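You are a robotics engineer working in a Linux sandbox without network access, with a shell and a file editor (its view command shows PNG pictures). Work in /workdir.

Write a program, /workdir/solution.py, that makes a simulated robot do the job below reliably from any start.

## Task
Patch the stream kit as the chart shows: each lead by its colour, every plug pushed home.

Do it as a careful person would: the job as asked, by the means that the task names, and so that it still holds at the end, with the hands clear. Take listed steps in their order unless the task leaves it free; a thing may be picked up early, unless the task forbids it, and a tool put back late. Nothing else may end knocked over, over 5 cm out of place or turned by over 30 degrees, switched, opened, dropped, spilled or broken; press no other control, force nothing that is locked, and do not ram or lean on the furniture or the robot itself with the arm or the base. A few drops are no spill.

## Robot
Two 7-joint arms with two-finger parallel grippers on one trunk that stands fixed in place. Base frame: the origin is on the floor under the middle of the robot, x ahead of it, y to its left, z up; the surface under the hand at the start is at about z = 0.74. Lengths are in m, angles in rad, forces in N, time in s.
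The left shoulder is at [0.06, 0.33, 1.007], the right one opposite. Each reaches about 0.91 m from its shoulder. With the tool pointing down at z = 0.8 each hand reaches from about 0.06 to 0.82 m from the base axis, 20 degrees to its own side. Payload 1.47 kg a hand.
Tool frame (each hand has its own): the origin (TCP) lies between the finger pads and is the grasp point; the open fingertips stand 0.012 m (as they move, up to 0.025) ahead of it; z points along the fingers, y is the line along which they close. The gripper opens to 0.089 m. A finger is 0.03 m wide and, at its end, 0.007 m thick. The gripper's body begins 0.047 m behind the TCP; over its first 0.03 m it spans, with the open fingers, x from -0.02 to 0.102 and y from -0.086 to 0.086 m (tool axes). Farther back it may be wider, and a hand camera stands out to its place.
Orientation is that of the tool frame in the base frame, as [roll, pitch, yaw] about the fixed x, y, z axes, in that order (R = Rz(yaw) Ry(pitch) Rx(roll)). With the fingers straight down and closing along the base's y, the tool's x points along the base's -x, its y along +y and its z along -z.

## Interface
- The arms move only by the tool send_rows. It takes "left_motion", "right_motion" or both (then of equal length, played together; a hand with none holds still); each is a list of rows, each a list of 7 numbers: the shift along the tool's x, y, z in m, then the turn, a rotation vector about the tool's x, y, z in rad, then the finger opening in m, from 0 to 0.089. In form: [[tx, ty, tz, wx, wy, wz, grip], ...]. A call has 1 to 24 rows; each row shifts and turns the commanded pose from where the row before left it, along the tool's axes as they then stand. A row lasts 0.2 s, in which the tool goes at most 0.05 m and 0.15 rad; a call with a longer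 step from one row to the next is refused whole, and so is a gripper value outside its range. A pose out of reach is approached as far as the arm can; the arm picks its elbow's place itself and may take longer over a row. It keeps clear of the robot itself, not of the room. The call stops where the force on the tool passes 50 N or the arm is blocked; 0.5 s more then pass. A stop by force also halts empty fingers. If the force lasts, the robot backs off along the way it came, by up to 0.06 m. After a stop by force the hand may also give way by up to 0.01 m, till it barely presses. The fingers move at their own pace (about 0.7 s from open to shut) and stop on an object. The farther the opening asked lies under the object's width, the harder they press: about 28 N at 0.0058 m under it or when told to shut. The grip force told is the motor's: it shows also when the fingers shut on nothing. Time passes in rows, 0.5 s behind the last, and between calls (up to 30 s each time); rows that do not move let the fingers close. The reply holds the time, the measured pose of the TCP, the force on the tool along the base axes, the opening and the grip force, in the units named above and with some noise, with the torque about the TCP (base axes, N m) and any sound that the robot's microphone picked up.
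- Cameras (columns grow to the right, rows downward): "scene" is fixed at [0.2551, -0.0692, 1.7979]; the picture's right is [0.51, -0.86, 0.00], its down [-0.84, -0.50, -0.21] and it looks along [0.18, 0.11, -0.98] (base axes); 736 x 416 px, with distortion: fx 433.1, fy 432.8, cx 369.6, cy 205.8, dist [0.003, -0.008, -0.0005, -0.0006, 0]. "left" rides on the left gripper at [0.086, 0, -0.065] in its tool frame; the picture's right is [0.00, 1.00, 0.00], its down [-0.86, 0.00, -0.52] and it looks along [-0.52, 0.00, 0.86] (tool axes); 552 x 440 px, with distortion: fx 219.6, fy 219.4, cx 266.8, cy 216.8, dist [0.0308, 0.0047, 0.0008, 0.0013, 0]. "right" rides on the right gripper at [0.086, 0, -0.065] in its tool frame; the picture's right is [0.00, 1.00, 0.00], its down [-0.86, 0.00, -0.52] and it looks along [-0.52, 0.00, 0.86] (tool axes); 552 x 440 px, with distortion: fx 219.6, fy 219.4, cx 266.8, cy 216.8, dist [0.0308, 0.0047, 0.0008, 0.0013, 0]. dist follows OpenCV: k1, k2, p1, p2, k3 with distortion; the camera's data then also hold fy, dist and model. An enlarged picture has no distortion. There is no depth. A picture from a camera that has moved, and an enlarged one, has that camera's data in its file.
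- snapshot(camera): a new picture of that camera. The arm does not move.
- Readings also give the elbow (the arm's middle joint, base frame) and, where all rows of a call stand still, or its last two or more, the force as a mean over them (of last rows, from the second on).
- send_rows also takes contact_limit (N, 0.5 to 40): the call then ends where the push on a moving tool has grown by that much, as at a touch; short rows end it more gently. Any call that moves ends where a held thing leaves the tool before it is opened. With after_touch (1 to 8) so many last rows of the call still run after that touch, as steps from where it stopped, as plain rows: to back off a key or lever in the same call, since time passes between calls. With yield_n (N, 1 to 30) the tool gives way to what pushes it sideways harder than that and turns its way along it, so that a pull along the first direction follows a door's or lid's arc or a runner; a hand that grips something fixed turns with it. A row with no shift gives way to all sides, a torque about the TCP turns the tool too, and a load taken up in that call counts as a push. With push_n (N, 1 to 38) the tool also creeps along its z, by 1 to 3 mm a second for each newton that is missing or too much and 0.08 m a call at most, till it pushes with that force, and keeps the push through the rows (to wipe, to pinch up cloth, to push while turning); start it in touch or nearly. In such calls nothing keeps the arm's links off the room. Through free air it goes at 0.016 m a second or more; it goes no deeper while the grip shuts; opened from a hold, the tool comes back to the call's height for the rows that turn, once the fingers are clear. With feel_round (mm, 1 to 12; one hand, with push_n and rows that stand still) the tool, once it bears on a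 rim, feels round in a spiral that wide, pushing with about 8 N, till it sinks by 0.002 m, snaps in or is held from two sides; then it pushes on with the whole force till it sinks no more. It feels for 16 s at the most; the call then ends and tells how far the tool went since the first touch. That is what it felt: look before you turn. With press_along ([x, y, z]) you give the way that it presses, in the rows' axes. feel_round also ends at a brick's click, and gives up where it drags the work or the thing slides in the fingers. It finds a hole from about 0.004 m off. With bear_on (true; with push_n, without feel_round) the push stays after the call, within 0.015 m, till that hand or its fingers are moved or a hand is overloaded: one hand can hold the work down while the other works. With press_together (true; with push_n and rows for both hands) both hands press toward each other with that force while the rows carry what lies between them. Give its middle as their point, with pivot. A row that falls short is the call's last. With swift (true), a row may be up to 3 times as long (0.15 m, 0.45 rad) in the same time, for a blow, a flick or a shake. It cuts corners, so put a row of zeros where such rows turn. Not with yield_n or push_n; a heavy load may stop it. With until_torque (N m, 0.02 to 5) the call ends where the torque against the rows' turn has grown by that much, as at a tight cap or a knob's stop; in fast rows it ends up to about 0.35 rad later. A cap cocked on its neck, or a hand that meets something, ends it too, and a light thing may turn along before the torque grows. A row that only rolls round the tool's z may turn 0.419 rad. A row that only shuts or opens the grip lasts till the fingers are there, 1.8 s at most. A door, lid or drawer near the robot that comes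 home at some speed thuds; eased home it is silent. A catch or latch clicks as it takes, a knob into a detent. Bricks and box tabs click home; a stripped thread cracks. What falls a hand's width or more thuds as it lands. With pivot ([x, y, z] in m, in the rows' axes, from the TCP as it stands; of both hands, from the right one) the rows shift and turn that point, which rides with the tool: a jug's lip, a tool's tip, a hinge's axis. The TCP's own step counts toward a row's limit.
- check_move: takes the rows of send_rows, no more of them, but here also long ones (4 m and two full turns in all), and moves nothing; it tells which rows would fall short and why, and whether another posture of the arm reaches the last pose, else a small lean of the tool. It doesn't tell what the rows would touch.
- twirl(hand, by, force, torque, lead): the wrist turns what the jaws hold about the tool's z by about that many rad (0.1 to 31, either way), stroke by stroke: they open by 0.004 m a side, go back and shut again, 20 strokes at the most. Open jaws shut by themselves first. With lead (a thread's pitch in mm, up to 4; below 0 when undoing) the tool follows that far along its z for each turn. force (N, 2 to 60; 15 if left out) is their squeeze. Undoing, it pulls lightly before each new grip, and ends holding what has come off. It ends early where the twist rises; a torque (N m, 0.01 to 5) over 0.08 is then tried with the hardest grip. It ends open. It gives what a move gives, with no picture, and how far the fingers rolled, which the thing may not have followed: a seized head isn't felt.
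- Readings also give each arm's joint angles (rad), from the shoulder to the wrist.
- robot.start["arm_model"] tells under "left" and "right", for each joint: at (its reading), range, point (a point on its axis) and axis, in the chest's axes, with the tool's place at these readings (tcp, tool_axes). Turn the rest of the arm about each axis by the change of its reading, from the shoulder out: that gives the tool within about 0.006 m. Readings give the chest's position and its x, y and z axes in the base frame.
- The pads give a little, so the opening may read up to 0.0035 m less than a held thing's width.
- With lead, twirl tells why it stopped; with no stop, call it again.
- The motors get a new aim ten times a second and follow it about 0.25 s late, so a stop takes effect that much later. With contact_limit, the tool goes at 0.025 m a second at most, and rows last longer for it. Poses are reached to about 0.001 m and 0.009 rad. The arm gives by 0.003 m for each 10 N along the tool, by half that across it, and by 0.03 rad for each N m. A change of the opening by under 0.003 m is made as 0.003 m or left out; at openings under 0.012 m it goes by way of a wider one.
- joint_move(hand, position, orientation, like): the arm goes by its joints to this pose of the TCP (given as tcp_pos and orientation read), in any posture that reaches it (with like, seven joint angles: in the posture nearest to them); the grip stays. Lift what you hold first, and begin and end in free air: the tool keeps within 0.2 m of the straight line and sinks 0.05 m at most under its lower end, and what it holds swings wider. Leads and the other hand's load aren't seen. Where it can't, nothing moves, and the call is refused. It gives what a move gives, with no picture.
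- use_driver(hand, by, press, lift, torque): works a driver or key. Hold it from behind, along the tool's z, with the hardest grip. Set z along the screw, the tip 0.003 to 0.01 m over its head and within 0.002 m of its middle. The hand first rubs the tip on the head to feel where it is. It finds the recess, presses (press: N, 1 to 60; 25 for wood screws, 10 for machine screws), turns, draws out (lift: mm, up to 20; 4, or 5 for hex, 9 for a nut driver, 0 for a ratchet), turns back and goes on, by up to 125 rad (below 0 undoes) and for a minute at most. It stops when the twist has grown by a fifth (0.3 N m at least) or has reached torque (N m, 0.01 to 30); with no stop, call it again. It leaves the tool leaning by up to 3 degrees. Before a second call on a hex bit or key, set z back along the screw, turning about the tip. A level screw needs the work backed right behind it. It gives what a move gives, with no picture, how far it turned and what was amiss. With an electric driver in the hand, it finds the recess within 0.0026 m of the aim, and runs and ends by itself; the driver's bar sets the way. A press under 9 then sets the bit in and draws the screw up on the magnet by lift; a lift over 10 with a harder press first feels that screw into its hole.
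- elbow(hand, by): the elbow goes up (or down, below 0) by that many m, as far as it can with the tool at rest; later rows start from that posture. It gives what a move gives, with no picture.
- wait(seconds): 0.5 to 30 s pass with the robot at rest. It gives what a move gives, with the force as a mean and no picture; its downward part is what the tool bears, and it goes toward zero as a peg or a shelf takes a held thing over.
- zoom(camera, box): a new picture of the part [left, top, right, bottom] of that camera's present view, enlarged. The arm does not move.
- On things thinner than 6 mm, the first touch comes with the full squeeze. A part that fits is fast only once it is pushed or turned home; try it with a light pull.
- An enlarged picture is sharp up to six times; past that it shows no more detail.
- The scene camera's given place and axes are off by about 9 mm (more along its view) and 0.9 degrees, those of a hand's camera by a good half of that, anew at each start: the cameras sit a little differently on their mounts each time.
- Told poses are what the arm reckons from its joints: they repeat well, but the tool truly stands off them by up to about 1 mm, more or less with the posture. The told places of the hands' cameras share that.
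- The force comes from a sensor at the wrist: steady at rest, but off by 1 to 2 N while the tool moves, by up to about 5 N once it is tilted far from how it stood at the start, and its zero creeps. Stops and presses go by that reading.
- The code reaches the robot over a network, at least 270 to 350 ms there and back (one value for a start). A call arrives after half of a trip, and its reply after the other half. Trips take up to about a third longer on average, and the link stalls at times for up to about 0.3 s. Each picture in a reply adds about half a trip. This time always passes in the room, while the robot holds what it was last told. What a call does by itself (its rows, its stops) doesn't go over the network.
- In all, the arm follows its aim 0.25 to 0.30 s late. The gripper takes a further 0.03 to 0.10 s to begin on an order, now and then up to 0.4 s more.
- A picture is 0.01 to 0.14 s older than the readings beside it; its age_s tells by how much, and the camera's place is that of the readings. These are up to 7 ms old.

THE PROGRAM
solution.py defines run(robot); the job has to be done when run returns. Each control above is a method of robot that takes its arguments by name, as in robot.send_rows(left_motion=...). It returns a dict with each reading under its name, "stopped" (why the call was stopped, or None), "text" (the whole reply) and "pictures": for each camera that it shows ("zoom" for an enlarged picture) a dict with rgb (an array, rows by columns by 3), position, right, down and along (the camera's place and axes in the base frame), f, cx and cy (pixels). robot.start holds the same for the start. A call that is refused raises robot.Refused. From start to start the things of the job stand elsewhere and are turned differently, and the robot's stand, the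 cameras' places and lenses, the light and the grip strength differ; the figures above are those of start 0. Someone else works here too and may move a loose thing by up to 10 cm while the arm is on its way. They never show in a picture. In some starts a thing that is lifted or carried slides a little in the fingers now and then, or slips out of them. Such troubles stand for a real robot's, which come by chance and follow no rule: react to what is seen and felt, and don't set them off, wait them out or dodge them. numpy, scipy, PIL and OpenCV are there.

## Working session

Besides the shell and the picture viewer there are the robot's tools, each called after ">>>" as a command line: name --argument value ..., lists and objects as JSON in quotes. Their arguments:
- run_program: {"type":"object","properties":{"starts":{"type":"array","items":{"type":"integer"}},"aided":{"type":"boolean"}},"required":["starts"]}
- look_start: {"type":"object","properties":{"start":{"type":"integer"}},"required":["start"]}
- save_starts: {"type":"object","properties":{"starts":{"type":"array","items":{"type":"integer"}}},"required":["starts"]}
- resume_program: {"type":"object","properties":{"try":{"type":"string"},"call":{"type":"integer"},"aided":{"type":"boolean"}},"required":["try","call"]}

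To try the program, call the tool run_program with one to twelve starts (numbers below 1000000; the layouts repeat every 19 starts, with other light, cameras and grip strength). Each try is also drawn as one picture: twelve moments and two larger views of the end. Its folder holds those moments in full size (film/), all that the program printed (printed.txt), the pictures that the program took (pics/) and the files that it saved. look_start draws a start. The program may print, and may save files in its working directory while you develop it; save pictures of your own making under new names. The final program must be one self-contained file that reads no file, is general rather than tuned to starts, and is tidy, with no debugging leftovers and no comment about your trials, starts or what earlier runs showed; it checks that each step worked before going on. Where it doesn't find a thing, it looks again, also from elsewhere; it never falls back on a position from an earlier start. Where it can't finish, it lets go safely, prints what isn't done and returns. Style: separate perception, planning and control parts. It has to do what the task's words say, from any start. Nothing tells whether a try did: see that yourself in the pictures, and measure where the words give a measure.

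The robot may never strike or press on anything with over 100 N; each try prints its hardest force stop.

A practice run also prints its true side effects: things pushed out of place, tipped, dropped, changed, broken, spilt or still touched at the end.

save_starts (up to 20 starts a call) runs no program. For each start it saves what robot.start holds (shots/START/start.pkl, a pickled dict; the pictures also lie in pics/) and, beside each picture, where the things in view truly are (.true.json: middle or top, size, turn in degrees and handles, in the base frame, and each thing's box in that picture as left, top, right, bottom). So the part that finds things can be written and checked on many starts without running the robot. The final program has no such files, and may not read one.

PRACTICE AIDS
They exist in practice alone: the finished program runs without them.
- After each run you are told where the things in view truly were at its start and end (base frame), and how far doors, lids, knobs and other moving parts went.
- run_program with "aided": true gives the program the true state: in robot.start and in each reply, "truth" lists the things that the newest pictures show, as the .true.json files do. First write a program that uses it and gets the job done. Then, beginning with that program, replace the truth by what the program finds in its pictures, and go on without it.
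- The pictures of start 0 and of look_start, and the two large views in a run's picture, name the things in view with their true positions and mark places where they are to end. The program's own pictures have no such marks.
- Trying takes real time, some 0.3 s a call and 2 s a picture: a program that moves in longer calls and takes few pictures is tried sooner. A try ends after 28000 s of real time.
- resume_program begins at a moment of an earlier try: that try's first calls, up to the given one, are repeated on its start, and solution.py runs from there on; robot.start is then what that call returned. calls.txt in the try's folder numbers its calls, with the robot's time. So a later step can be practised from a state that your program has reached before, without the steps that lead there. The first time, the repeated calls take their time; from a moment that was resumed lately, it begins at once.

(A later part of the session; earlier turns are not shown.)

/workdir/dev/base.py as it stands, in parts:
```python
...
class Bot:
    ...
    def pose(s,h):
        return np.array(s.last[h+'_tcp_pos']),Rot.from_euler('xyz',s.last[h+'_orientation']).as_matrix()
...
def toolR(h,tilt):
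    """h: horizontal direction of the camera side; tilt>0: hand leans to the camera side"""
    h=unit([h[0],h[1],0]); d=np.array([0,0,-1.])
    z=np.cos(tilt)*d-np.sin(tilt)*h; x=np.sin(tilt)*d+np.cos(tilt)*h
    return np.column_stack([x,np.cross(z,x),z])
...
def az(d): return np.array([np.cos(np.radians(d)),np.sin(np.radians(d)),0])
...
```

```bash
cd /workdir; df -h . /tmp; du -sh runs; head -20 runs/010_start0/calls.txt; head -30 runs/010_start0/printed.txt | cut -c1-400; python3 - <<'E'
import pickle
L=pickle.load(open('runs/010_start0/log.pkl','rb'))
for t,r in L[:8]:
    print(t,[k for k in r], r['text'][:1500] if t in('down',) else '')
print(L[-1][1]['truth'] if 'truth' in L[-1][1] else None)
E
```

```text
Filesystem      Size  Used Avail Use% Mounted on
/dev/vda        252G  1.7G   80G   3% /
/dev/vda        252G  1.7G   80G   3% /
205M	runs
1 2.6 s joint_move
2 4.1 s send_rows
3 4.4 s snapshot
4 6.9 s send_rows
5 8.5 s send_rows
6 9.6 s send_rows
7 10.8 s send_rows
8 11.2 s zoom
9 11.6 s check_move
10 11.9 s check_move
11 14.6 s send_rows
12 17.2 s send_rows
13 18.5 s send_rows
14 18.8 s snapshot
15 19.2 s zoom
16 21.2 s send_rows
17 22.7 s send_rows
18 23.8 s send_rows
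19 24.8 s send_rows
20 26.3 s send_rows
jump right [ 0.06 -0.18 -0.34  2.72  0.94  1.29 -2.54] [0.072, -0.182, -0.347, 2.719, 0.942, 1.285, -2.541] [-0.1  0.1 -0.5] 2.6
         4.1 err [ 0.2  0.  -0.7] [0.004 0.002 0.003] F [-0.9, 0.4, -0.1] M [-0.06, -0.08, -0.14] w 0.0256  []
down     6.9 err [0.8 0.1 2.2] [0.002 0.001 0.003] F [-0.7, 0.0, 0.2] M [-0.01, -0.08, -0.1] w 0.0259 STOP []
close    8.5 err [-2.5  0.   1.7] [0.002 0.004 0.001] F [-4.9, -1.0, 8.0] M [-0.02, -0.04, -0.09] w 0.0148  []
         9.6 err [-2.3  0.1  1.7] [0.001 0.003 0.001] F [-4.4, -0.7, 7.7] M [-0.01, -0.04, -0.1] w 0.0148  []
lift     10.8 err [-1.6  0.4 -0.1] [-0.     0.002  0.   ] F [-1.1, 0.5, -0.4] M [-0.05, -0.08, -0.12] w 0.0148  []
{'stopped': None, 'text': 'every row is in reach', 'every row is in reach': '', 'truth': [{'name': 'red lead', 'centre': [0.439, 0.171, 0.745], 'corners': [[0.506, 0.253, 0.747], [0.463, 0.275, 0.747], [0.386, 0.099, 0.742], [0.412, 0.084, 0.746]], 'top_z': 0.748}, {'name': 'red plug', 'centre': [0.478, 0.304, 0.747], 'size': [0.015, 0.015, 0.07], 'yaw': -26.0, 'tilt': 90, 'foot_top_z': [0.739, 0.
{'stopped': None, 'text': "right hand would fall short: row 1, 2, 3, 4 (row 1: the arm would meet the robot's body; short by 0.022 m and 0.087 rad; no clear posture reaches the last pose from here; it does with the tool turned by [0.0, 0.227, -0.14] rad about the base axes)", 'right hand would fall short': "row 1, 2, 3, 4 (row 1: the arm would meet the robot's body; short by 0.022 m and 0.087 rad;
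         14.6 err [-0.3 -0.4  0.4] [-0.005 -0.002 -0.002] F [-0.1, -0.5, -0.3] M [0.09, -0.03, 0.0] w 0.0148  []
         17.2 err [-1.8 -1.1  0.3] [-0.001 -0.005 -0.002] F [0.3, -0.3, 0.5] M [0.1, 0.05, -0.03] w 0.0148  []
         18.5 err [-1.9 -0.8 -0. ] [-0.001 -0.005 -0.002] F [0.6, -0.3, 0.6] M [0.1, 0.08, -0.03] w 0.0148  []
         21.2 err [-1.5 -0.3 -0. ] [-0.001 -0.005 -0.001] F [0.7, 0.0, 0.1] M [0.03, 0.09, -0.05] w 0.0148  []
[-0.002, 0] 22.7 err [-1.2 -0.1  4. ] [-0.001 -0.005 -0.001] F [0.5, -0.2, 0.9] M [0.04, 0.09, -0.06] w 0.0148 STOP []
         23.8 err [-0.1 -0.6 -0.1] [ 0.    -0.    -0.001] F [0.5, -0.3, 0.5] M [0.09, 0.07, -0.06] w 0.0148  []
         24.8 err [-0.4 -0.3 -0.2] [0. 0. 0.] F [0.8, -0.3, 0.5] M [0.07, 0.11, -0.06] w 0.0148  []
[-0.003, 0] 26.3 err [-0.1 -0.1  4.1] [0. 0. 0.] F [0.5, -0.7, 0.7] M [0.1, 0.09, -0.05] w 0.0148 STOP []
         27.3 err [-0.4 -0.2 -0.8] [ 0.     0.002 -0.001] F [0.4, -0.6, 0.6] M [0.13, 0.05, -0.03] w 0.0148  []
         28.4 err [ 0.1 -0.1 -0.7] [ 0.     0.002 -0.002] F [0.4, -0.3, 0.3] M [0.07, 0.04, -0.04] w 0.0148  []
[0, -0.002] 29.6 err [0.4 0.8 0.8] [ 0.001 -0.003  0.003] F [1.4, 1.4, 3.1] M [0.1, 0.03, -0.01] w 0.0148  []
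         30.8 err [-0.4 -0.3 -0.7] [ 0.     0.002 -0.003] F [0.6, -0.2, 0.2] M [0.06, 0.06, -0.06] w 0.0148  []
         31.9 err [ 0.3 -0.  -0.8] [ 0.     0.    -0.002] F [0.3, 0.0, 0.4] M [0.04, 0.03, -0.03] w 0.0148  []
[0, -0.003] 33.4 err [-0.1 -0.6  3.8] [0. 0. 0.] F [0.5, -0.6, 0.7] M [0.08, 0.05, -0.04] w 0.0148 STOP []
         34.4 err [ 0.4  0.2 -0.1] [ 0.     0.    -0.002] F [0.7, -0.2, 0.4] M [0.06, 0.09, -0.06] w 0.0148  []
         35.5 err [-0.3  0.6 -0. ] [0. 0. 0.] F [0.4, -0.2, 0.6] M [0.08, 0.06, -0.05] w 0.0148  []
[0, -0.004] 36.9 err [ 0.1 -0.   3.7] [0. 0. 0.] F [1.1, -0.4, 0.9] M [0.05, 0.13, -0.09] w 0.0148 STOP []
         38.0 err [ 0.1  0.1 -0.1] [ 0.001 -0.    -0.001] F [0.8, -0.3, 0.3] M [0.07, 0.11, -0.07] w 0.0148  []
         39.0 err [ 0.2 -0.1 -0.4] [ 0.     0.001 -0.001] F [0.6, -0.4, 0.2] M [0.07, 0.06, -0.05] w 0.0148  []
[0, 0.002] 40.5 err [0.  0.1 3.6] [ 0.     0.001 -0.001] F [0.9, -0.5, 0.8] M [0.06, 0.09, -0.06] w 0.0148 STOP []
         41.6 err [-0.3  0.2 -0.2] [ 0.001 -0.001 -0.001] F [0.5, -0.4, 0.1] M [0.07, 0.07, -0.06] w 0.0148  []
         42.6 err [-0.5  0.2 -0.1] [-0.    -0.001  0.001] F [0.7, -0.3, 0.3] M [0.07, 0.08, -0.06] w 0.0148  []
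 ['stopped', 'text', 't', 'left_tcp_pos', 'left_orientation', 'left_ft_force', 'left_moment', 'left_width', 'left_finger_force', 'left_joint angles', 'left_elbow', 'right_tcp_pos', 'right_orientation', 'right_ft_force', 'right_moment', 'right_width', 'right_finger_force', 'right_joint angles', 'right_elbow', 'chest position', 'chest axes', 'truth', 'pictures'] 
 ['stopped', 'text', 't', 'left_tcp_pos', 'left_orientation', 'left_ft_force', 'left_moment', 'left_width', 'left_finger_force', 'left_joint angles', 'left_elbow', 'right_tcp_pos', 'right_orientation', 'right_ft_force', 'right_moment', 'right_width', 'right_finger_force', 'right_joint angles', 'right_elbow', "right joints allow a turn about the tool's z of", 'chest position', 'chest axes', 'truth', 'pictures'] 
 ['stopped', 'text', 'taken', 'truth', 'pictures'] 
down ['stopped', 'text', 't', 'left_tcp_pos', 'left_orientation', 'left_ft_force', 'left_moment', 'left_width', 'left_finger_force', 'left_joint angles', 'left_elbow', 'right_tcp_pos', 'right_orientation', 'right_ft_force', 'right_moment', 'right_width', 'right_finger_force', 'right_joint angles', 'right_elbow', "right joints allow a turn about the tool's z of", 'chest position', 'chest axes', 'stopped in row 1 (right hand)', 'truth', 'pictures'] t: 6.9
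left_tcp_pos: [0.4292, 0.1741, 1.0564]
left_orientation: [3.14, 0.0, 3.14]
left_ft_force: [0.1, 0.0, 0.4]
left_moment: [0.0, 0.01, 0.0]
left_width: 0.0889
left_finger_force: 0.0
left_joint angles: [0.688, -0.276, -0.25, 2.059, -0.07, 1.351, -2.681]
left_elbow: [0.044, 0.3601, 1.3031]
right_tcp_pos: [0.3337, -0.2169, 0.7686]
right_orientation: [-3.14, -1.049, 1.668]
right_ft_force: [-0.7, 0.0, 0.2]
right_moment: [-0.01, -0.08, -0.1]
right_width: 0.0259
right_finger_force: 0.0
right_joint angles: [0.08, 0.3, -0.305, 2.635, 1.185, 1.208, -2.946]
right_elbow: [0.1951, -0.335, 1.272]
right joints allow a turn about the tool's z of: [5.934, 0.0]
chest position: [0.0, 0.0001, 1.0071]
chest axes: [[1.0, 0.0, 0.0], [0.0, 1.0, 0.0], [0.0, 0.0, 1.0]]
stopped in row 1 (right hand): the force on the tool changed by as much as was asked; the commanded pose now lies on the row's line, as far along as the tool got
close ['stopped', 'text', 't', 'left_tcp_pos', 'left_orientation', 'left_ft_force', 'left_moment', 'left_width', 'left_finger_force', 'left_joint angles', 'left_elbow', 'right_tcp_pos', 'right_orientation', 'right_ft_force', 'right_moment', 'right_width', 'right_finger_force', 'right_joint angles', 'right_elbow', "right joints allow a turn about the tool's z of", 'chest position', 'chest axes', 'truth', 'pictures'] 
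 ['stopped', 'text', 't', 'left_tcp_pos', 'left_orientation', 'left_ft_force', 'left_mean force', 'left_moment', 'left_width', 'left_finger_force', 'left_joint angles', 'left_elbow', 'right_tcp_pos', 'right_orientation', 'right_ft_force', 'right_mean force', 'right_moment', 'right_width', 'right_finger_force', 'right_joint angles', 'right_elbow', "right joints allow a turn about the tool's z of", 'chest position', 'chest axes', 'truth', 'pictures'] 
lift ['stopped', 'text', 't', 'left_tcp_pos', 'left_orientation', 'left_ft_force', 'left_moment', 'left_width', 'left_finger_force', 'left_joint angles', 'left_elbow', 'right_tcp_pos', 'right_orientation', 'right_ft_force', 'right_moment', 'right_width', 'right_finger_force', 'right_joint angles', 'right_elbow', "right joints allow a turn about the tool's z of", 'chest position', 'chest axes', 'truth', 'pictures'] 
 ['stopped', 'text', '4.13 times; it has an f, cx and cy of its own', 'truth', 'pictures'] 
[{'name': 'red lead', 'centre': [0.439, 0.171, 0.745], 'corners': [[0.506, 0.253, 0.747], [0.463, 0.275, 0.747], [0.386, 0.099, 0.742], [0.412, 0.084, 0.746]], 'top_z': 0.748}, {'name': 'red plug', 'centre': [0.478, 0.304, 0.747], 'size': [0.015, 0.015, 0.07], 'yaw': -26.0, 'tilt': 90, 'foot_top_z': [0.739, 0.756]}, {'name': 'red plug', 'centre': [0.519, 0.283, 0.747], 'size': [0.015, 0.015, 0.07], 'yaw': -24.0, 'tilt': 90, 'foot_top_z': [0.739, 0.756]}, {'name': 'blue lead', 'centre': [0.459, 0.162, 0.744], 'corners': [[0.515, 0.09, 0.742], [0.428, 0.26, 0.749], [0.386, 0.243, 0.749], [0.487, 0.077, 0.742]], 'top_z': 0.749}, {'name': 'blue plug', 'centre': [0.369, 0.271, 0.748], 'size': [0.015, 0.015, 0.07], 'yaw': -57.0, 'tilt': 88, 'foot_top_z': [0.739, 0.756]}, {'name': 'blue plug', 'centre': [0.41, 0.288, 0.748], 'size':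 [0.015, 0.015, 0.07], 'yaw': -62.0, 'tilt': 87, 'foot_top_z': [0.739, 0.757]}, {'name': 'yellow lead', 'centre': [0.381, -0.182, 0.744], 'corners': [[0.406, -0.081, 0.747], [0.362, -0.077, 0.747], [0.362, -0.268, 0.747], [0.392, -0.275, 0.744]], 'top_z': 0.747}, {'name': 'yellow plug', 'centre': [0.361, -0.044, 0.748], 'size': [0.015, 0.015, 0.07], 'yaw': 178.0, 'tilt': 90, 'foot_top_z': [0.74, 0.756]}, {'name': 'yellow plug', 'centre': [0.407, -0.048, 0.748], 'size': [0.015, 0.015, 0.07], 'yaw': 177.0, 'tilt': 90, 'foot_top_z': [0.739, 0.756]}, {'name': 'green lead', 'centre': [0.412, -0.257, 0.744], 'corners': [[0.486, -0.18, 0.747], [0.444, -0.158, 0.749], [0.351, -0.323, 0.742], [0.381, -0.338, 0.742]], 'top_z': 0.749}, {'name': 'green plug', 'centre': [0.461, -0.13, 0.748], 'size': [0.015, 0.015, 0.07], 'yaw': 173.0, 'tilt': 88, 'foot_top_z': [0.738, 0.757]}, {'name': 'green plug', 'centre': [0.503, -0.152, 0.748], 'size': [0.015, 0.015, 0.07], 'yaw': 11.0, 'tilt': 90, 'foot_top_z': [0.74, 0.755]}, {'name': 'purple lead', 'centre': [0.493, -0.403, 0.778], 'corners': [[0.574, -0.47, 0.838], [0.39, -0.255, 0.754], [0.39, -0.255, 0.754], [0.559, -0.482, 0.802]], 'top_z': 0.852}, {'name': 'purple plug', 'centre': [0.562, -0.435, 0.799], 'size': [0.015, 0.015, 0.053], 'yaw': -90.0, 'tilt': 0, 'foot_top_z': [0.772, 0.825]}, {'name': 'purple plug', 'centre': [0.379, -0.233, 0.751], 'size': [0.015, 0.015, 0.053], 'yaw': -151.0, 'tilt': 83, 'foot_top_z': [0.738, 0.764]}]
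```

```bash
cd /workdir; cat > dev/kin2.py <<'E'
import numpy as np,pickle,sys,time
sys.path.insert(0,'/workdir/dev')
from base import toolR,az
class Chain:
    def __init__(self, model, chest):
        self.at=np.array(model['at']); self.low,self.high=np.array(model['range']).T
        self.points=np.array(model['point'])+chest
        self.axes=np.array(model['axis'],float); self.axes/=np.linalg.norm(self.axes,axis=1,keepdims=True)
        self.tcp=np.array(model['tcp'])+chest; self.tool=np.array(model['tool_axes']).T
        self.K=np.array([np.cross(np.eye(3),a) for a in self.axes]); self.K2=self.K@self.K
    def forward(self,q):
        d=(q-self.at)[...,None,None]
        turns=np.eye(3)+np.sin(d)*self.K+(1-np.cos(d))*self.K2
        R=np.broadcast_to(np.eye(3),(len(q),3,3)); p=np.broadcast_to(self.points[0],(len(q),3))
        P=[];A=[]
        for i,link in enumerate(np.diff(np.vstack([self.points,self.tcp]),axis=0)):
            P.append(p);A.append(R@self.axes[i]); R=R@turns[:,i]; p=p+R@link
        return p,R@self.tool,np.stack(P,1),np.stack(A,1)
    def solve(self,p,R,q,n=40):
        low=self.low.copy(); low[5]=0.31
        for i in range(n):
            p1,R1,P,A=self.forward(q)
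            rot=0.5*np.cross(R1,R,axis=-2).sum(-1)
            e=np.c_[p-p1,0.3*rot]
            J=np.concatenate([np.cross(A,p1[:,None]-P),0.3*A],2)
            pinv=J@np.linalg.inv(J.transpose(0,2,1)@J+1e-4*np.eye(6))
            ease=np.maximum(0,low+0.6-q)-np.maximum(0,q-self.high+0.6)-0.08*q*[1,0,1,0,1,0,0]
            ease*=0.8*(i<n-5)
            d=ease+np.einsum('nij,nj->ni',pinv,e-np.einsum('nij,ni->nj',J,ease))
            q=np.clip(q+d/np.maximum(1,np.abs(d).max(1,keepdims=True)/0.35),low,self.high)
        p1,R1,P,A=self.forward(q)
        miss=np.linalg.norm(p-p1,axis=1)+0.1*np.linalg.norm(R-R1,axis=(1,2))
        return q,np.where(miss<0.002,np.minimum(q-low,self.high-q).min(1),-1),P
if __name__=='__main__':
    np.set_printoptions(precision=2,suppress=True,linewidth=220)
    st=pickle.load(open('/workdir/shots/0/start.pkl','rb'))
    print(st['arm_model']['left'])
    c=Chain(st['arm_model']['right'],np.array(st['chest position']))
    print('pick: rows rel y, cols azimuth; margin(J7) for J7 seed -2.4 / +2.4')
    for x in (0.3,0.45):
      for seed in(-2.4,2.4):
        print('x',x,'seed',seed)
        for y in (-0.3,-0.15,0,0.15,0.3,0.45,0.6):
            U=np.arange(0,360,22.5)
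            R=np.array([toolR(az(u),np.radians(-57)) for u in U]); p=np.tile([x,-0.33+y,0.765],(len(U),1))
            best=np.full(len(U),-1.);J7=np.zeros(len(U))
            for j5 in(-1,0,1):
              for j1 in (-0.8,0,0.8):
                q0=np.tile([np.arctan2(y,x)+j1,0,-j1,2.2,j5,1.3,seed],(len(U),1))
                q,m,P=c.solve(p,R,q0); m[q[:,6]*seed<0]=-1; m[P[:,3,2]<1.05]=-1
                J7=np.where(m>best,q[:,6],J7);best=np.maximum(m,best)
            print('%5.2f'%y,' '.join('%3d:%4.2f(%4.1f)'%(u,m,j) if m>0 else '%3d:    --    '%u for u,m,j in zip(U,best,J7) if u<=270))
E
time python3 dev/kin2.py
```

```text
{'at': [0.68714, -0.27576, -0.24941, 2.05949, -0.06964, 1.35141, -2.681], 'range': [[-3.05433, 3.05433], [-2.02458, 2.05949], [-3.05433, 3.05433], [-0.05236, 3.15905], [-3.05433, 3.05433], [-1.65806, 3.10669], [-3.05433, 3.05433]], 'point': [[0.06, 0.33, 0.0], [0.06, 0.33, 0.0], [-0.0017, 0.3806, 0.2819], [0.0444, 0.3596, 0.2958], [0.3611, 0.2079, 0.2963], [0.3611, 0.2079, 0.2963], [0.4291, 0.1741, 0.1992]], 'axis': [[0.0, 0.0, -1.0], [0.6343, 0.7731, 0.0], [0.2105, -0.1727, -0.9622], [0.431, 0.8998, -0.0672], [-0.8736, 0.4348, 0.2188], [0.4457, 0.8952, 0.0007], [0.0008, -0.0012, 1.0]], 'slides': [False, False, False, False, False, False, False], 'tcp': [0.4289, 0.1743, 0.0494], 'tool_axes': [[-1.0, 0.0014, 0.0008], [0.0014, 1.0, 0.0012], [-0.0008, 0.0012, -1.0]]}
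pick: rows rel y, cols azimuth; margin(J7) for J7 seed -2.4 / +2.4
x 0.3 seed -2.4
-0.30   0:0.23(-2.8)  22:0.28(-2.8)  45:0.34(-2.7)  67:0.36(-2.7)  90:0.36(-2.7) 112:0.35(-2.7) 135:0.30(-2.8) 157:0.21(-2.8) 180:0.04(-3.0) 202:    --     225:    --     247:    --     270:    --    
-0.15   0:0.00(-3.1)  22:0.08(-3.0)  45:0.14(-2.9)  67:0.22(-2.8)  90:0.29(-2.8) 112:0.33(-2.7) 135:0.34(-2.7) 157:0.33(-2.7) 180:0.31(-2.7) 202:0.23(-2.8) 225:0.05(-3.0) 247:    --     270:    --    
 0.00   0:    --      22:    --      45:0.04(-3.0)  67:0.23(-2.5)  90:0.16(-2.9) 112:0.28(-2.8) 135:0.36(-2.7) 157:0.38(-2.7) 180:0.39(-2.7) 202:0.38(-2.7) 225:0.36(-2.7) 247:0.27(-2.8) 270:0.08(-3.0)
 0.15   0:    --      22:    --      45:    --      67:0.01(-3.0)  90:0.10(-3.0) 112:0.25(-2.8) 135:0.42(-2.6) 157:0.46(-2.6) 180:0.46(-2.6) 202:0.45(-2.6) 225:0.42(-2.6) 247:0.38(-2.7) 270:0.28(-2.8)
 0.30   0:    --      22:    --      45:    --      67:0.04(-3.0)  90:0.14(-2.9) 112:0.27(-2.8) 135:0.52(-2.5) 157:0.55(-2.5) 180:0.54(-2.5) 202:0.50(-2.5) 225:0.45(-2.6) 247:0.35(-2.7) 270:0.20(-2.9)
 0.45   0:    --      22:    --      45:0.08(-3.0)  67:0.18(-2.6)  90:0.30(-2.8) 112:0.39(-2.7) 135:0.57(-2.5) 157:0.78(-2.2) 180:0.71(-2.3) 202:    --     225:    --     247:    --     270:    --    
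 0.60   0:    --      22:    --      45:    --      67:0.32(-1.7)  90:0.33(-2.5) 112:0.40(-2.4) 135:0.51(-2.2) 157:0.86(-2.1) 180:    --     202:    --     225:    --     247:    --     270:    --    
x 0.3 seed 2.4
-0.30   0:    --      22:    --      45:    --      67:    --      90:0.20( 2.9) 112:0.35( 2.7) 135:0.45( 2.6) 157:0.50( 2.5) 180:0.54( 2.5) 202:0.55( 2.5) 225:0.52( 2.5) 247:0.27( 2.8) 270:0.14( 2.9)
-0.15   0:    --      22:    --      45:    --      67:0.08( 3.0)  90:0.28( 2.8) 112:0.38( 2.7) 135:0.42( 2.6) 157:0.45( 2.6) 180:0.46( 2.6) 202:0.46( 2.6) 225:0.42( 2.6) 247:0.25( 2.8) 270:0.10( 3.0)
 0.00   0:    --      22:    --      45:    --      67:    --      90:0.08( 3.0) 112:0.27( 2.8) 135:0.36( 2.7) 157:0.38( 2.7) 180:0.39( 2.7) 202:0.38( 2.7) 225:0.36( 2.7) 247:0.28( 2.8) 270:0.16( 2.9)
 0.15   0:0.07( 2.8)  22:    --      45:    --      67:    --      90:    --     112:    --     135:0.05( 3.0) 157:0.23( 2.8) 180:0.31( 2.7) 202:0.33( 2.7) 225:0.34( 2.7) 247:0.33( 2.7) 270:0.29( 2.8)
 0.30   0:0.23( 2.8)  22:0.31( 2.7)  45:0.12( 2.9)  67:0.32( 2.7)  90:    --     112:    --     135:    --     157:    --     180:0.04( 3.0) 202:0.21( 2.8) 225:0.30( 2.8) 247:0.35( 2.7) 270:0.36( 2.7)
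 0.45   0:0.45( 2.6)  22:0.45( 2.6)  45:0.46( 2.5)  67:    --      90:    --     112:    --     135:    --     157:    --     180:    --     202:    --     225:    --     247:    --     270:    --    
 0.60   0:0.75( 2.3)  22:0.63( 2.4)  45:0.51( 2.3)  67:0.33( 1.6)  90:    --     112:    --     135:    --     157:    --     180:    --     202:    --     225:    --     247:    --     270:    --    
x 0.45 seed -2.4
-0.30   0:0.40(-2.7)  22:0.42(-2.6)  45:0.52(-2.5)  67:0.51(-2.5)  90:0.49(-2.6) 112:    --     135:    --     157:    --     180:    --     202:    --     225:    --     247:    --     270:    --    
-0.15   0:0.30(-2.8)  22:0.26(-2.8)  45:0.33(-2.7)  67:0.43(-2.6)  90:0.45(-2.6) 112:0.44(-2.6) 135:0.41(-2.6) 157:0.34(-2.7) 180:0.21(-2.8) 202:0.04(-3.0) 225:    --     247:    --     270:    --    
 0.00   0:    --      22:0.15(-2.9)  45:0.20(-2.9)  67:0.31(-2.7)  90:0.44(-2.6) 112:0.46(-2.6) 135:0.46(-2.6) 157:0.43(-2.6) 180:0.37(-2.7) 202:0.27(-2.8) 225:0.11(-2.9) 247:    --     270:    --    
 0.15   0:0.14(-2.9)  22:0.01(-2.6)  45:0.18(-2.9)  67:0.24(-2.8)  90:0.39(-2.7) 112:0.53(-2.5) 135:0.52(-2.5) 157:0.50(-2.6) 180:0.45(-2.6) 202:0.36(-2.7) 225:0.21(-2.8) 247:0.03(-3.0) 270:    --    
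 0.30   0:    --      22:0.12(-2.9)  45:0.21(-2.6)  67:0.30(-2.8)  90:0.37(-2.7) 112:0.57(-2.5) 135:0.71(-2.3) 157:0.62(-2.4) 180:0.53(-2.5) 202:    --     225:    --     247:    --     270:    --    
 0.45   0:    --      22:    --      45:0.23(-1.8)  67:0.40(-2.6)  90:0.45(-2.6) 112:0.52(-2.4) 135:0.82(-2.2) 157:    --     180:    --     202:    --     225:    --     247:    --     270:    --    
 0.60   0:    --      22:    --      45:    --      67:0.24(-2.1)  90:0.34(-2.3) 112:0.44(-2.1) 135:    --     157:    --     180:    --     202:    --     225:    --     247:    --     270:    --    
x 0.45 seed 2.4
-0.30   0:    --      22:    --      45:    --      67:    --      90:    --     112:    --     135:    --     157:    --     180:0.53( 2.5) 202:0.62( 2.4) 225:0.71( 2.3) 247:0.57( 2.5) 270:0.37( 2.7)
-0.15   0:0.14( 2.9)  22:    --      45:    --      67:    --      90:    --     112:0.03( 3.0) 135:0.21( 2.8) 157:0.36( 2.7) 180:0.45( 2.6) 202:0.50( 2.6) 225:0.52( 2.5) 247:0.53( 2.5) 270:0.39( 2.7)
 0.00   0:    --      22:0.21( 2.8)  45:    --      67:    --      90:    --     112:    --     135:0.11( 2.9) 157:0.27( 2.8) 180:0.37( 2.7) 202:0.43( 2.6) 225:0.46( 2.6) 247:0.46( 2.6) 270:0.44( 2.6)
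 0.15   0:0.30( 2.8)  22:    --      45:0.20( 2.8)  67:    --      90:    --     112:    --     135:    --     157:0.04( 3.0) 180:0.21( 2.8) 202:0.34( 2.7) 225:0.41( 2.6) 247:0.44( 2.6) 270:0.45( 2.6)
 0.30   0:0.40( 2.7)  22:0.41( 2.6)  45:0.04( 2.8)  67:0.02( 2.9)  90:    --     112:    --     135:    --     157:    --     180:    --     202:    --     225:    --     247:    --     270:0.49( 2.6)
 0.45   0:0.57( 2.5)  22:0.54( 2.5)  45:0.29( 2.0)  67:0.02( 2.9)  90:    --     112:    --     135:    --     157:    --     180:    --     202:    --     225:    --     247:    --     270:    --    
 0.60   0:0.63( 2.2)  22:0.50( 2.2)  45:0.39( 1.9)  67:    --      90:    --     112:    --     135:    --     157:    --     180:    --     202:    --     225:    --     247:    --     270:    --    
real	0m2.453s
user	0m2.476s
sys	0m0.068s
```

```bash
mkdir -p /workdir/src; cd /workdir/src; cat > 1_head.py <<'E'
"""Patch the stream kit: each lead goes into the two sockets that the chart names for its colour.

The hand cameras find the kit and are calibrated on its sockets. The sockets are then served from
right to left, so that the hand never leans over a finished plug and no finished cord spans a free
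socket. A plug is taken from behind with the hand slanting down, turned upright, measured in the
fingers, felt into its socket and pushed home.
"""
from dataclasses import dataclass, replace
from itertools import product

import cv2
import numpy as np
from scipy.optimize import least_squares
from scipy.spatial.transform import Rotation
import sys; sys.path.insert(0, '/workdir/dev'); from dbg import Proxy, note, say  #D

# ======================================================================================
# The job, and the shapes of the kit, the plugs and the hand
# ======================================================================================

MM = 0.001
DEG = np.pi / 180
UP = np.array([0.0, 0.0, 1.0])

PATCH_CHART = {
    "red": ("STAGE CAM OUT", "SWITCHER IN 2"),
    "blue": ("CROWD CAM OUT", "SWITCHER IN 3"),
    "yellow": ("SWITCHER PGM", "ENCODER IN"),
    "green": ("SWITCHER VIEW", "SCREEN IN"),
    "purple": ("ENCODER NET", "MODEM NET"),
}

# Kit frame, in mm: origin in the mouth of ENCODER IN, x to the back, y along the row, z up.
SOCKET_Y = {
    "MODEM NET": -257, "SCREEN IN": -147.3, "ENCODER NET": -44, "ENCODER IN": 0,
    "SWITCHER VIEW": 98, "SWITCHER PGM": 138, "SWITCHER AUX": 178, "SWITCHER IN 3": 218,
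    "SWITCHER IN 2": 258, "SWITCHER IN 1": 298, "CROWD CAM OUT": 413.5, "STAGE CAM OUT": 544.5,
}
DEVICE_HEIGHT = 45 * MM
ENCODER = (-30, 80, -69, 25, -45, 0)
KIT_SOLIDS = [  # x from, to, y from, to, z from, to
    (-30, 80, -290, -224, -45, 0), (-30, 80, -181, -114, -45, 0), ENCODER,
    (-30, 80, 70, 326, -45, 0), (-30, 80, 370, 457, -45, 0), (-30, 80, 501, 588, -45, 0),
    (64, 77, -206, -90, 0, 92),
    *[(65, 73, y - 4, y + 4, 0, 70) for y in (-277, -237, 383, 444, 514, 575)],
]
CHART_FOOT, CHART_LEAN, CHART_TOP = 85 * MM, 0.3, 225 * MM

# Hue range (degrees) and least saturation of each lead.
COLOURS = {"red": (-14, 20, 0.52), "yellow": (36, 66, 0.64), "green": (84, 150, 0.38),
           "blue": (192, 238, 0.36), "purple": (250, 312, 0.24)}

GRIP_RADIUS = 7.5 * MM
GRIP_LENGTH = 30 * MM
CORD_RADIUS = 2.3 * MM


@dataclass(frozen=True)
class Shape:
    """A kind of plug. Lengths are counted from the rear shoulder of its grip."""
    keyed: bool
    coloured: float
    length: float


JACK = Shape(keyed=False, coloured=24 * MM, length=60 * MM)
NET = Shape(keyed=True, coloured=30 * MM, length=43 * MM)

FINGER_HEEL = np.array([-15, 0, 24.5]) * MM  # the fingertip's corner away from the camera


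def shape_for(socket):
    return NET if socket.endswith("NET") else JACK


def shape_of(colour):
    return shape_for(PATCH_CHART[colour][0])


def hand_boxes(opening):
    """The hand as boxes in the tool frame, mirrored in y. The first two are the finger."""
    g = opening / MM / 2
    return np.array([
        (-15, 15, g, g + 7, -14, 24.5), (-9, 9, g, g + 12, -30, 18.5),
        (-12, 12, g, g + 24, -46, -22), (-8, 8, 0, 54 + 0.8 * g, -62, -38),
        (-31, 31, 0, 54, -90, -46), (-38, 38, 0, 54, -150, -90), (-55, 0, 0, 20, -127, -80),
        (73, 100, 0, 17, -100, -66), (90, 116, 0, 17, -105, -80), (0, 80, 0, 12, -140, -90),
        (-48, 48, 0, 48, -290, -150)]) * MM


# ======================================================================================
# Geometry
# ======================================================================================

def unit(v):
    return v / np.linalg.norm(v, axis=-1, keepdims=True)


def level(azimuth):
    """The level unit vector with this azimuth."""
    return np.array([np.cos(azimuth), np.sin(azimuth), 0.0])


def azimuth_of(v):
    return np.arctan2(v[1], v[0])


def turn(vector):
    return Rotation.from_rotvec(vector).as_matrix()


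def turn_between(a, b):
    """The rotation vector from axes a to axes b, in the axes a."""
    return Rotation.from_matrix(a.T @ b).as_rotvec()


def tool_axes(heading, lean):
    """Fingers down and the camera toward the azimuth heading, then leant to the camera's side."""
    x = np.cos(lean) * level(heading) - np.sin(lean) * UP
    z = -np.sin(lean) * level(heading) - np.cos(lean) * UP
    return np.column_stack([x, np.cross(z, x), z])


def box_corners(boxes):
    return np.array([corner for b in boxes for corner in product(b[0:2], b[2:4], b[4:6])])


def box_distance(points, boxes):
    """Signed distance of each point from the nearest of the boxes."""
    out = np.maximum(boxes[:, 0::2] - points[:, None], points[:, None] - boxes[:, 1::2])
    return (np.linalg.norm(np.maximum(out, 0), axis=2) + np.minimum(out.max(2), 0)).min(1)


@dataclass(frozen=True)
class Pose:
    p: np.ndarray
    R: np.ndarray

    def place(self, local):
        return self.p + local @ self.R.T

    def local(self, points):
        return (points - self.p) @ self.R

    def shifted(self, by):
        return Pose(self.p + by, self.R)

    def toward(self, other, share):
        return Pose(self.p + share * (other.p - self.p), self.R @ turn(share * turn_between(self.R, other.R)))

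    def way_to(self, other, step, angle):
        """Evenly spaced poses up to and including the other."""
        n = 1 + int(max(np.linalg.norm(other.p - self.p) / step,
                        np.linalg.norm(turn_between(self.R, other.R)) / angle))
        return [self.toward(other, (i + 1) / n) for i in range(n)]


class Kit(Pose):
    """Where the row of devices stands."""

    @property
    def table(self):
        return self.p[2] - DEVICE_HEIGHT

    @property
    def yaw(self):
        return azimuth_of(self.R[:, 0])

    def socket(self, name):
        return self.place(np.array([0, SOCKET_Y[name] * MM, 0]))


@dataclass(frozen=True)
class Plug:
    """A plug by the middle of its rear shoulder and the direction in which it points."""
    colour: str
    rear: np.ndarray
    axis: np.ndarray
    score: float = 1.0

    @property
    def shape(self):
        return shape_of(self.colour)

    @property
    def middle(self):
        return self.at(self.shape.coloured / 2)

    @property
    def tip(self):
        return self.at(self.shape.length)

    def at(self, s):
        return self.rear + np.multiply.outer(s, self.axis)

    def distance(self, points, start, end):
        """How far the points are from this stretch of the plug's axis."""
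        return np.linalg.norm(points - self.at(np.clip((points - self.rear) @ self.axis, start, end)), axis=-1)

    def seen_from(self, pose):
        return replace(self, rear=pose.local(self.rear), axis=self.axis @ pose.R)

    def carried_by(self, pose):
        return replace(self, rear=pose.place(self.rear), axis=pose.R @ self.axis)


E
cat > 2_see.py <<'E'
# ======================================================================================
# Perception
# ======================================================================================

def camera_pose(picture):
    return Pose(np.array(picture["position"]), np.column_stack([picture[k] for k in ("right", "down", "along")]))


def corrected(camera, correction):
    return Pose(camera.place(correction[:3]), camera.R @ turn(correction[3:]))


def pick_up(image, uv, outside=0.0):
    """The image's values at these pixel places, for any shape of array."""
    flat = uv.reshape(-1, 2).astype(np.float32)
    grid = np.resize(flat, (len(flat) // 1000 + 1, 1000, 2))
    values = cv2.remap(image, grid, None, cv2.INTER_LINEAR, borderValue=(outside,) * 3)
    return values.reshape(-1, *image.shape[2:])[:len(flat)].reshape(uv.shape[:-1] + image.shape[2:])


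class View:
    """A picture without distortion, with the place of its camera."""

    def __init__(self, picture, correction):
        self.rgb = np.ascontiguousarray(picture["rgb"])
        self.told = camera_pose(picture)
        self.camera = corrected(self.told, correction)
        self.f = picture["f"]
        self.centre = np.array([picture["cx"], picture["cy"]])
        self._insides = {}

    def project(self, points):
        """Pixel places of the points, and the size of a pixel at each."""
        local = self.camera.local(points)
        pixel = np.maximum(local[..., 2], 0.01) / self.f
        return self.centre + local[..., :2] / pixel[..., None], pixel

    def shows(self, points, border=0):
        uv = self.project(points)[0]
        return np.all((uv > border) & (uv < np.array(self.rgb.shape[1::-1]) - 1 - border), axis=-1)

    def onto(self, uv, z):
        """Where the rays through these pixels reach the height z."""
        rays = np.concatenate([(uv - self.centre) / self.f, np.ones_like(uv[..., :1])], -1) @ self.camera.R.T
        return self.camera.p + rays * ((z - self.camera.p[2]) / np.minimum(rays[..., 2], -0.01))[..., None]

    def mask(self, colour):
        smooth = cv2.GaussianBlur(self.rgb.astype(np.float32), (0, 0), 0.7)
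        hue, saturation, value = cv2.split(cv2.cvtColor(smooth, cv2.COLOR_RGB2HSV))
        low, high, least = COLOURS[colour]
        return (((hue - low) % 360 < high - low) & (saturation > least) & (saturation * value > 18)).astype(np.uint8)

    def inside(self, colour, kit):
        """For each pixel, how many pixels deep it lies in a lead of this colour (below 0 outside)."""
        if colour not in self._insides:
            mask = self.mask(colour)
            if colour == "blue":
                case = kit.place(box_corners([(np.array(ENCODER) + [-3, 3] * 3) * MM]))
                if self.camera.local(case)[:, 2].min() > 0.02:
                    cv2.fillConvexPoly(mask, cv2.convexHull(self.project(case)[0].astype(np.int32)), 0)
            within, without = (np.minimum(cv2.distanceTransform(m, cv2.DIST_L2, 5), 200) for m in (mask, 1 - mask))
            self._insides[colour] = within - without + 0.5 - mask
        return self._insides[colour]

    def depth_in(self, colour, kit, points):
        """How deep, in metres, each point appears to lie in a lead of this colour."""
        uv, pixel = self.project(points)
        return pick_up(self.inside(colour, kit), uv, outside=-10) * pixel


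# ---- The kit ----

def rim_outline(shape):
    """Points on the bright rim of a socket, and the outward normals there."""
    if not shape.keyed:
        normals = np.array([level(a)[:2] for a in np.arange(0, 360, 15) * DEG])
        return 4.15 * MM * normals, normals
    sides = [((s, t), (s, 0)) for s in (-1, 1) for t in np.linspace(-0.8, 0.8, 7)]
    sides += [((t, s), (0, s)) for s in (-1, 1) for t in np.linspace(-0.8, 0.8, 5)]
    points, normals = np.array(sides).transpose(1, 0, 2)
    return points * [5.1 * MM, 6.9 * MM], normals


def find_socket(view, name, guess, reach):
    """The socket's mouth at the height of the guess, found by its rim, or None."""
    if not view.shows(guess, border=12):
        return None
    cell, across = 0.15 * MM, 0.8 * MM
    n, pad = int(reach / cell), int(9 * MM / cell)
    offsets = np.arange(-n - pad, n + pad + 1) * cell
    ground = guess + np.stack(np.meshgrid(offsets, offsets, [0.0], indexing="ij"), -1)[:, :, 0]
    grey = np.log(view.rgb.mean(2, dtype=np.float32) + 20)
    patch = cv2.remap(grey, view.project(ground)[0].astype(np.float32), None, cv2.INTER_CUBIC,
                      borderMode=cv2.BORDER_REPLICATE)
    patch = cv2.GaussianBlur(patch, (0, 0), 1.0)

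    def moved(by):
        return cv2.getRectSubPix(patch, (2 * n + 1,) * 2, tuple(map(float, n + pad + by[::-1] / cell)))

    points, normals = rim_outline(shape_for(name))
    ridge = 0
    for point, normal in zip(points, normals):
        on, outer, inner = moved(point), moved(point + across * normal), moved(point - across * normal)
        ridge += (np.tanh((on - np.maximum(outer, inner)) / 0.04) + (on - (outer + inner) / 2) / 2) / len(points)
    i, j = np.unravel_index(ridge.argmax(), ridge.shape)
    say('      socket', name, round(float(ridge[i, j]), 2), (np.array([i, j]) - n) * cell / MM)  #D
    if ridge[i, j] < 0.4 or min(i, j) < 2 or max(i, j) > 2 * n - 2:
        return None
    peak = [i + summit(*ridge[i - 1:i + 2, j]), j + summit(*ridge[i, j - 1:j + 2]), n]
    return guess + (np.array(peak) - n) * cell


def summit(before, top, after):
    """Where, between its neighbours, the parabola through three values peaks."""
    return 0.5 * (before - after) / np.minimum(before - 2 * top + after, -1e-9)


def encoder_guesses(view, top):
    """Rough places of ENCODER IN, from blue patches of about the encoder's size, the likeliest first."""
    cell = 2 * MM
    offsets = np.arange(-0.4, 0.4, cell)
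    ground = np.stack(np.meshgrid(view.camera.p[0] + offsets, view.camera.p[1] + offsets, [top],
                                  indexing="ij"), -1)[:, :, 0]
    blue = pick_up(view.mask("blue"), view.project(ground)[0])
    blue = cv2.morphologyEx(blue, cv2.MORPH_OPEN, np.ones((4, 4), np.uint8))
    blue = cv2.morphologyEx(blue, cv2.MORPH_CLOSE, np.ones((15, 15), np.uint8))
    blue = cv2.morphologyEx(blue, cv2.MORPH_OPEN, np.ones((21, 21), np.uint8))
    count, labels = cv2.connectedComponents(blue)
    patches = sorted((ground[labels == i] for i in range(1, count)), key=len, reverse=True)
    middle = np.array(ENCODER).reshape(3, 2).mean(1) * [MM, MM, 0]
    return [patch.mean(0) - middle for patch in patches if len(patch) * cell ** 2 < 0.025]


def adjust(sightings, kit):
    """The kit's place and the camera's correction that best explain the (view, socket, spot) sightings."""
    rays = [unit(view.camera.local(spot)) for view, _, spot in sightings]

    def unpack(x):
        return Kit(kit.p + x[:3], kit.R @ turn(x[3] * UP)), x[4:]

    def misses(x):
        trial, correction = unpack(x)
        off = [np.cross(corrected(view.told, correction).local(trial.socket(name)), ray)
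               for (view, name, _), ray in zip(sightings, rays)]
        return np.concatenate([*off, 0.01 * x]) / MM

    fit = least_squares(misses, np.zeros(10), loss="soft_l1", f_scale=0.3, x_scale=MM)
    return *unpack(fit.x), np.median(np.linalg.norm(fit.fun[:-10].reshape(-1, 3), axis=1)) * MM


def pinpoint(views, name, guess):
    """The socket's mouth where the rays from these views meet, drawn a little toward the guess."""
    weight, total, seen = np.eye(3), guess.copy(), 0
    for view in views:
        spot = find_socket(view, name, guess, 4 * MM)
        if spot is not None:
            ray = unit(spot - view.camera.p)
            across = 30 * (np.eye(3) - np.outer(ray, ray))
            weight, total, seen = weight + across, total + across @ spot, seen + 1
    return np.linalg.solve(weight, total), seen


# ---- Leads ----

def in_work_zone(kit, points):
    """Whether a lead can be there: before or on the devices, not in them and not behind them."""
    local = kit.local(points)
    near = (local[:, 0] > -0.40) & (local[:, 0] < 0.045) & (local[:, 1] > -0.55) & (local[:, 1] < 0.95)
    return near & (box_distance(local, np.array(KIT_SOLIDS) * MM) > 0)


def spine_pixels(view, colour, kit):
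    """Pixels along the middle of everything of this colour, with their depth inside it."""
    inside = view.inside(colour, kit)
    rows, columns = np.nonzero((inside > 0.9) & (inside > cv2.dilate(inside, np.ones((3, 3))) - 0.45))
    return np.column_stack([columns, rows]).astype(float), inside[rows, columns]


def thick_spots(view, colour, kit):
    """Rough places of this colour's plugs from one view, as though they lay on the table."""
    uv, depth = spine_pixels(view, colour, kit)
    points = view.onto(uv, kit.table + GRIP_RADIUS)
    radii = depth * view.project(points)[1]
    local = kit.local(points)
    keep = (radii > 4.3 * MM) & (radii < 16 * MM) & (local[:, 0] < 0.055) & (local[:, 0] > -0.45)
    return spread(points[keep], radii[keep], 25 * MM)


def spread(points, merits, apart):
    """The best points that keep this far from each other."""
    kept = []
    for point in points[np.argsort(-merits)]:
        if all(np.linalg.norm(point - other) > apart for other in kept):
            kept.append(point)
    return kept


def trace(views, colour, kit):
    """Points on this colour's lead, with its radius there, where the views agree on the height."""
    heights = np.r_[np.arange(2, 30, 1.5), np.arange(30, 210, 2.0)] * MM
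    found = []
    for view in views:
        uv, depth = spine_pixels(view, colour, kit)
        every = max(2, len(uv) // 600)
        uv, depth = uv[::every], depth[::every]
        if not len(uv):
            continue
        points = view.onto(uv[:, None], kit.table + heights)
        radii = depth[:, None] * view.project(points)[1]
        votes = [np.clip(other.depth_in(colour, kit, points) / radii + 0.3, 0, 1.3)
                 for other in views if other is not view]
        needed = np.where(heights < 14 * MM, 0.95, 1.6)
        merit = np.where(sum(votes) > needed, sum(votes) - 2 * heights, 0)
        rows, best = np.arange(len(uv)), merit.argmax(1)
        found.append(np.column_stack([points[rows, best], radii[rows, best]])[merit[rows, best] > 0])
    found = np.concatenate(found + [np.zeros((0, 4))])
    found = found[in_work_zone(kit, found[:, :3]) & (found[:, 3] > 1 * MM) & (found[:, 3] < 16 * MM)]
    return found[:, :3], found[:, 3]


def plug_stencil(shape):
    """Places (along, across, toward the camera) with weights: above 0 where the plug shows its colour."""
    end = shape.coloured / MM
    wide = 10.3 if shape.keyed else 9.0
    stations = np.linspace(3, end - 3, 5)
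    groups = [
        (0.30, [(s, side, 4.5) for s in stations for side in (-6, 6)]),
        (0.10, [(s, side, 6.5) for s in (2.5, end / 2, end - 1.5) for side in (-3, 3)]),
        (0.12, [(s, 0, 0) for s in (-4, -7, -10, -14)]),
        (-0.22, [(s, side, 0) for s in stations for side in (-wide, wide)]),
        (-0.08, [(-4.5, side, 0) for side in (-7, 7)]),
        (-0.08, [(end + 2, side, 6.5) for side in (-3, 3)]),
        (-0.10, [(end + s, 0, 3) for s in (5, 8, 12)])]
    places = np.array([place for _, group in groups for place in group]) * MM
    return places, np.array([weight / len(group) for weight, group in groups for _ in group])


def plug_match(view, colour, kit, rears, axes):
    """How well a plug at each of these poses explains the view, from -1 to 1."""
    places, weights = plug_stencil(shape_of(colour))
    across = unit(np.cross(axes, view.camera.p - rears))
    frames = np.stack([axes, across, np.cross(across, axes)], 1)
    return np.tanh(view.depth_in(colour, kit, rears[:, None] + places @ frames) / (1.0 * MM)) @ weights


def climb(merit, start, spreads, rounds=9):
    """The arguments near the start with the highest merit, by ever narrower random sampling."""
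    random = np.random.default_rng(0)
    best, cover = np.array(start, float), np.diag(np.square(spreads))
    for _ in range(rounds):
        trials = random.multivariate_normal(best, cover, 240)
        elite = trials[np.argsort(-merit(trials))[:24]]
        cover = 0.3 * cover + 0.7 * (elite - best).T @ (elite - best) / len(elite)
        best = elite.mean(0)
    return best, merit(best[None])[0]


def fit_plug(views, kit, guess, shift, rise, swing):
    """The plug near the guess that suits the views best; it may shift, rise and swing by about so much."""
    half = guess.shape.coloured / 2
    across = unit(np.cross(UP + [1e-3, 0, 0], guess.axis))
    swings = np.array([across, np.cross(guess.axis, across)])

    def poses(x):
        axes = unit(guess.axis + x[:, 3:] @ swings)
        return guess.middle + x[:, :3] - half * axes, axes

    def merit(x):
        rears, axes = poses(x)
        lowest = rears[:, 2] + np.minimum(axes[:, 2] * GRIP_LENGTH, 0) - GRIP_RADIUS * np.hypot(*axes.T[:2])
        sunk = np.maximum(kit.table - 0.5 * MM - lowest, 0) / (20 * MM)
        return np.mean([plug_match(view, guess.colour, kit, rears, axes) for view in views], 0) - sunk

    best, score = climb(merit, np.zeros(5), [shift, shift, rise, swing, swing * rise / shift])
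    rears, axes = poses(best[None])
    return Plug(guess.colour, rears[0], axes[0], score)


def find_plugs(views, colour, kit, points, radii):
    """The plugs of one colour, grown from the thick places of its traced lead."""
    half = shape_of(colour).coloured / 2
    axes = np.array([np.cos(e) * level(a) + np.sin(e) * UP
                     for e in np.array([0, -25, 25, -55, 55, -80, 80]) * DEG for a in np.arange(0, 360, 10) * DEG])
    axes, behind = np.tile(axes, (5, 1)), np.repeat(half + np.linspace(-7, 7, 5) * MM, len(axes))
    thick = radii > 4.3 * MM
    fits = []
    for seed in spread(points[thick], np.minimum(radii[thick], 7 * MM) - 0.05 * points[thick, 2], 9 * MM)[:14]:
        if any(plug.score > 0.65 and plug.distance(seed, 0, 2 * half) < 6 * MM for plug in fits):
            continue
        rears = seed - behind[:, None] * axes
        best = np.argmax(sum(plug_match(view, colour, kit, rears, axes) for view in views))
        forward = Plug(colour, rears[best], axes[best])
        backward = Plug(colour, forward.at(2 * half), -forward.axis)
        fits += [fit_plug(views, kit, guess, 3 * MM, 3 * MM, 0.15) for guess in (forward, backward)]
    plugs = []
    for plug in sorted(fits, key=lambda fit: -fit.score):
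        if plug.score > 0.4 and all(other.distance(plug.middle, 0, 2 * half) > 11 * MM for other in plugs):
            plugs.append(plug)
    return plugs[:2]


class Survey:
    """The plugs and cords that some views of one place show."""

    def __init__(self, views, kit):
        self.views = views
        self.plugs, cords = [], []
        for colour in COLOURS:
            points, radii = trace(views, colour, kit)
            plugs = find_plugs(views, colour, kit, points, radii)
            for plug in plugs:
                points = points[plug.distance(points, -8 * MM, GRIP_LENGTH) > 10 * MM]
            self.plugs += plugs
            cords.append(points[np.unique(np.round(points / (2 * MM)), axis=0, return_index=True)[1]])
        self.cords = dict(zip(COLOURS, cords))


E
cat > ../dev/dbg.py <<'E'
import pickle, numpy as np, cv2, time, io, dataclasses, traceback
np.set_printoptions(precision=4, suppress=True, linewidth=200)
STATE=dict(n=0,t=0.0,truth=None,pic=0)
_log=None; _txt=None
def _plain(x):
    c=type(x).__name__
    if c=='View':
        return dict(_='View',n=x.n,told=_plain(x.told),camera=_plain(x.camera),f=x.f,centre=x.centre)
    if c=='Survey':
        return dict(_='Survey',views=_plain(x.views),plugs=_plain(x.plugs),cords=x.cords)
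    if c=='Arm': return x.side
    if dataclasses.is_dataclass(x) and not isinstance(x,type):
        return dict(_=c,**{f.name:_plain(getattr(x,f.name)) for f in dataclasses.fields(x)})
    if isinstance(x,(list,tuple)): return [_plain(i) for i in x]
    if isinstance(x,dict): return {k:_plain(v) for k,v in x.items()}
    return x
def note(tag,**kw):
    if _log is not None:
        pickle.dump(dict(tag=tag,n=STATE['n'],t=STATE['t'],truth=STATE['truth'],**_plain(kw)),_log); _log.flush()
QUIET=[True]
def say(*a):
    if _txt is not None:
        print(f"[{STATE['n']:3d} {STATE['t']:6.1f}]",*a,file=_txt); _txt.flush()
    elif not QUIET[0]: print(*a)
class Proxy:
    def __init__(s,robot):
        global _log,_txt
        s._r=robot; s.start=robot.start; s.Refused=robot.Refused
        _log=open('notes.pkl','wb'); _txt=open('dbg.txt','w')
        note('start',start={k:v for k,v in robot.start.items() if k!='pictures'})
    def __getattr__(s,name):
        f=getattr(s._r,name)
        def call(**kw):
            STATE['n']+=1
            try: rep=f(**kw)
            except s._r.Refused as e:
                say('   REFUSED',name,e); raise
            STATE['t']=rep.get('t',STATE['t'])
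            if rep.get('pictures') : STATE['truth']=rep.get('truth')
            for p in rep.get('pictures',{}).values(): p['n']=STATE['n']
            if name in('send_rows','joint_move'):
                h=kw.get('hand') or ('left' if 'left_motion' in kw else 'right')
                extra=[l for l in rep['text'].split('\n') if not l.startswith(('left_','right_','chest','t:','left joints','right joints'))]
                say('         .',name[:5],h[0],rep[h+'_tcp_pos'],'F',rep[h+'_ft_force'],'w',rep[h+'_width'],'q',np.round(rep[h+'_joint angles'],2).tolist(),[e[:110] for e in extra] or '')
            elif name=='check_move' and 'every row' not in rep['text']: say('         . check',rep['text'][:300])
            return rep
        return call
E
```

```text
(no output)
```

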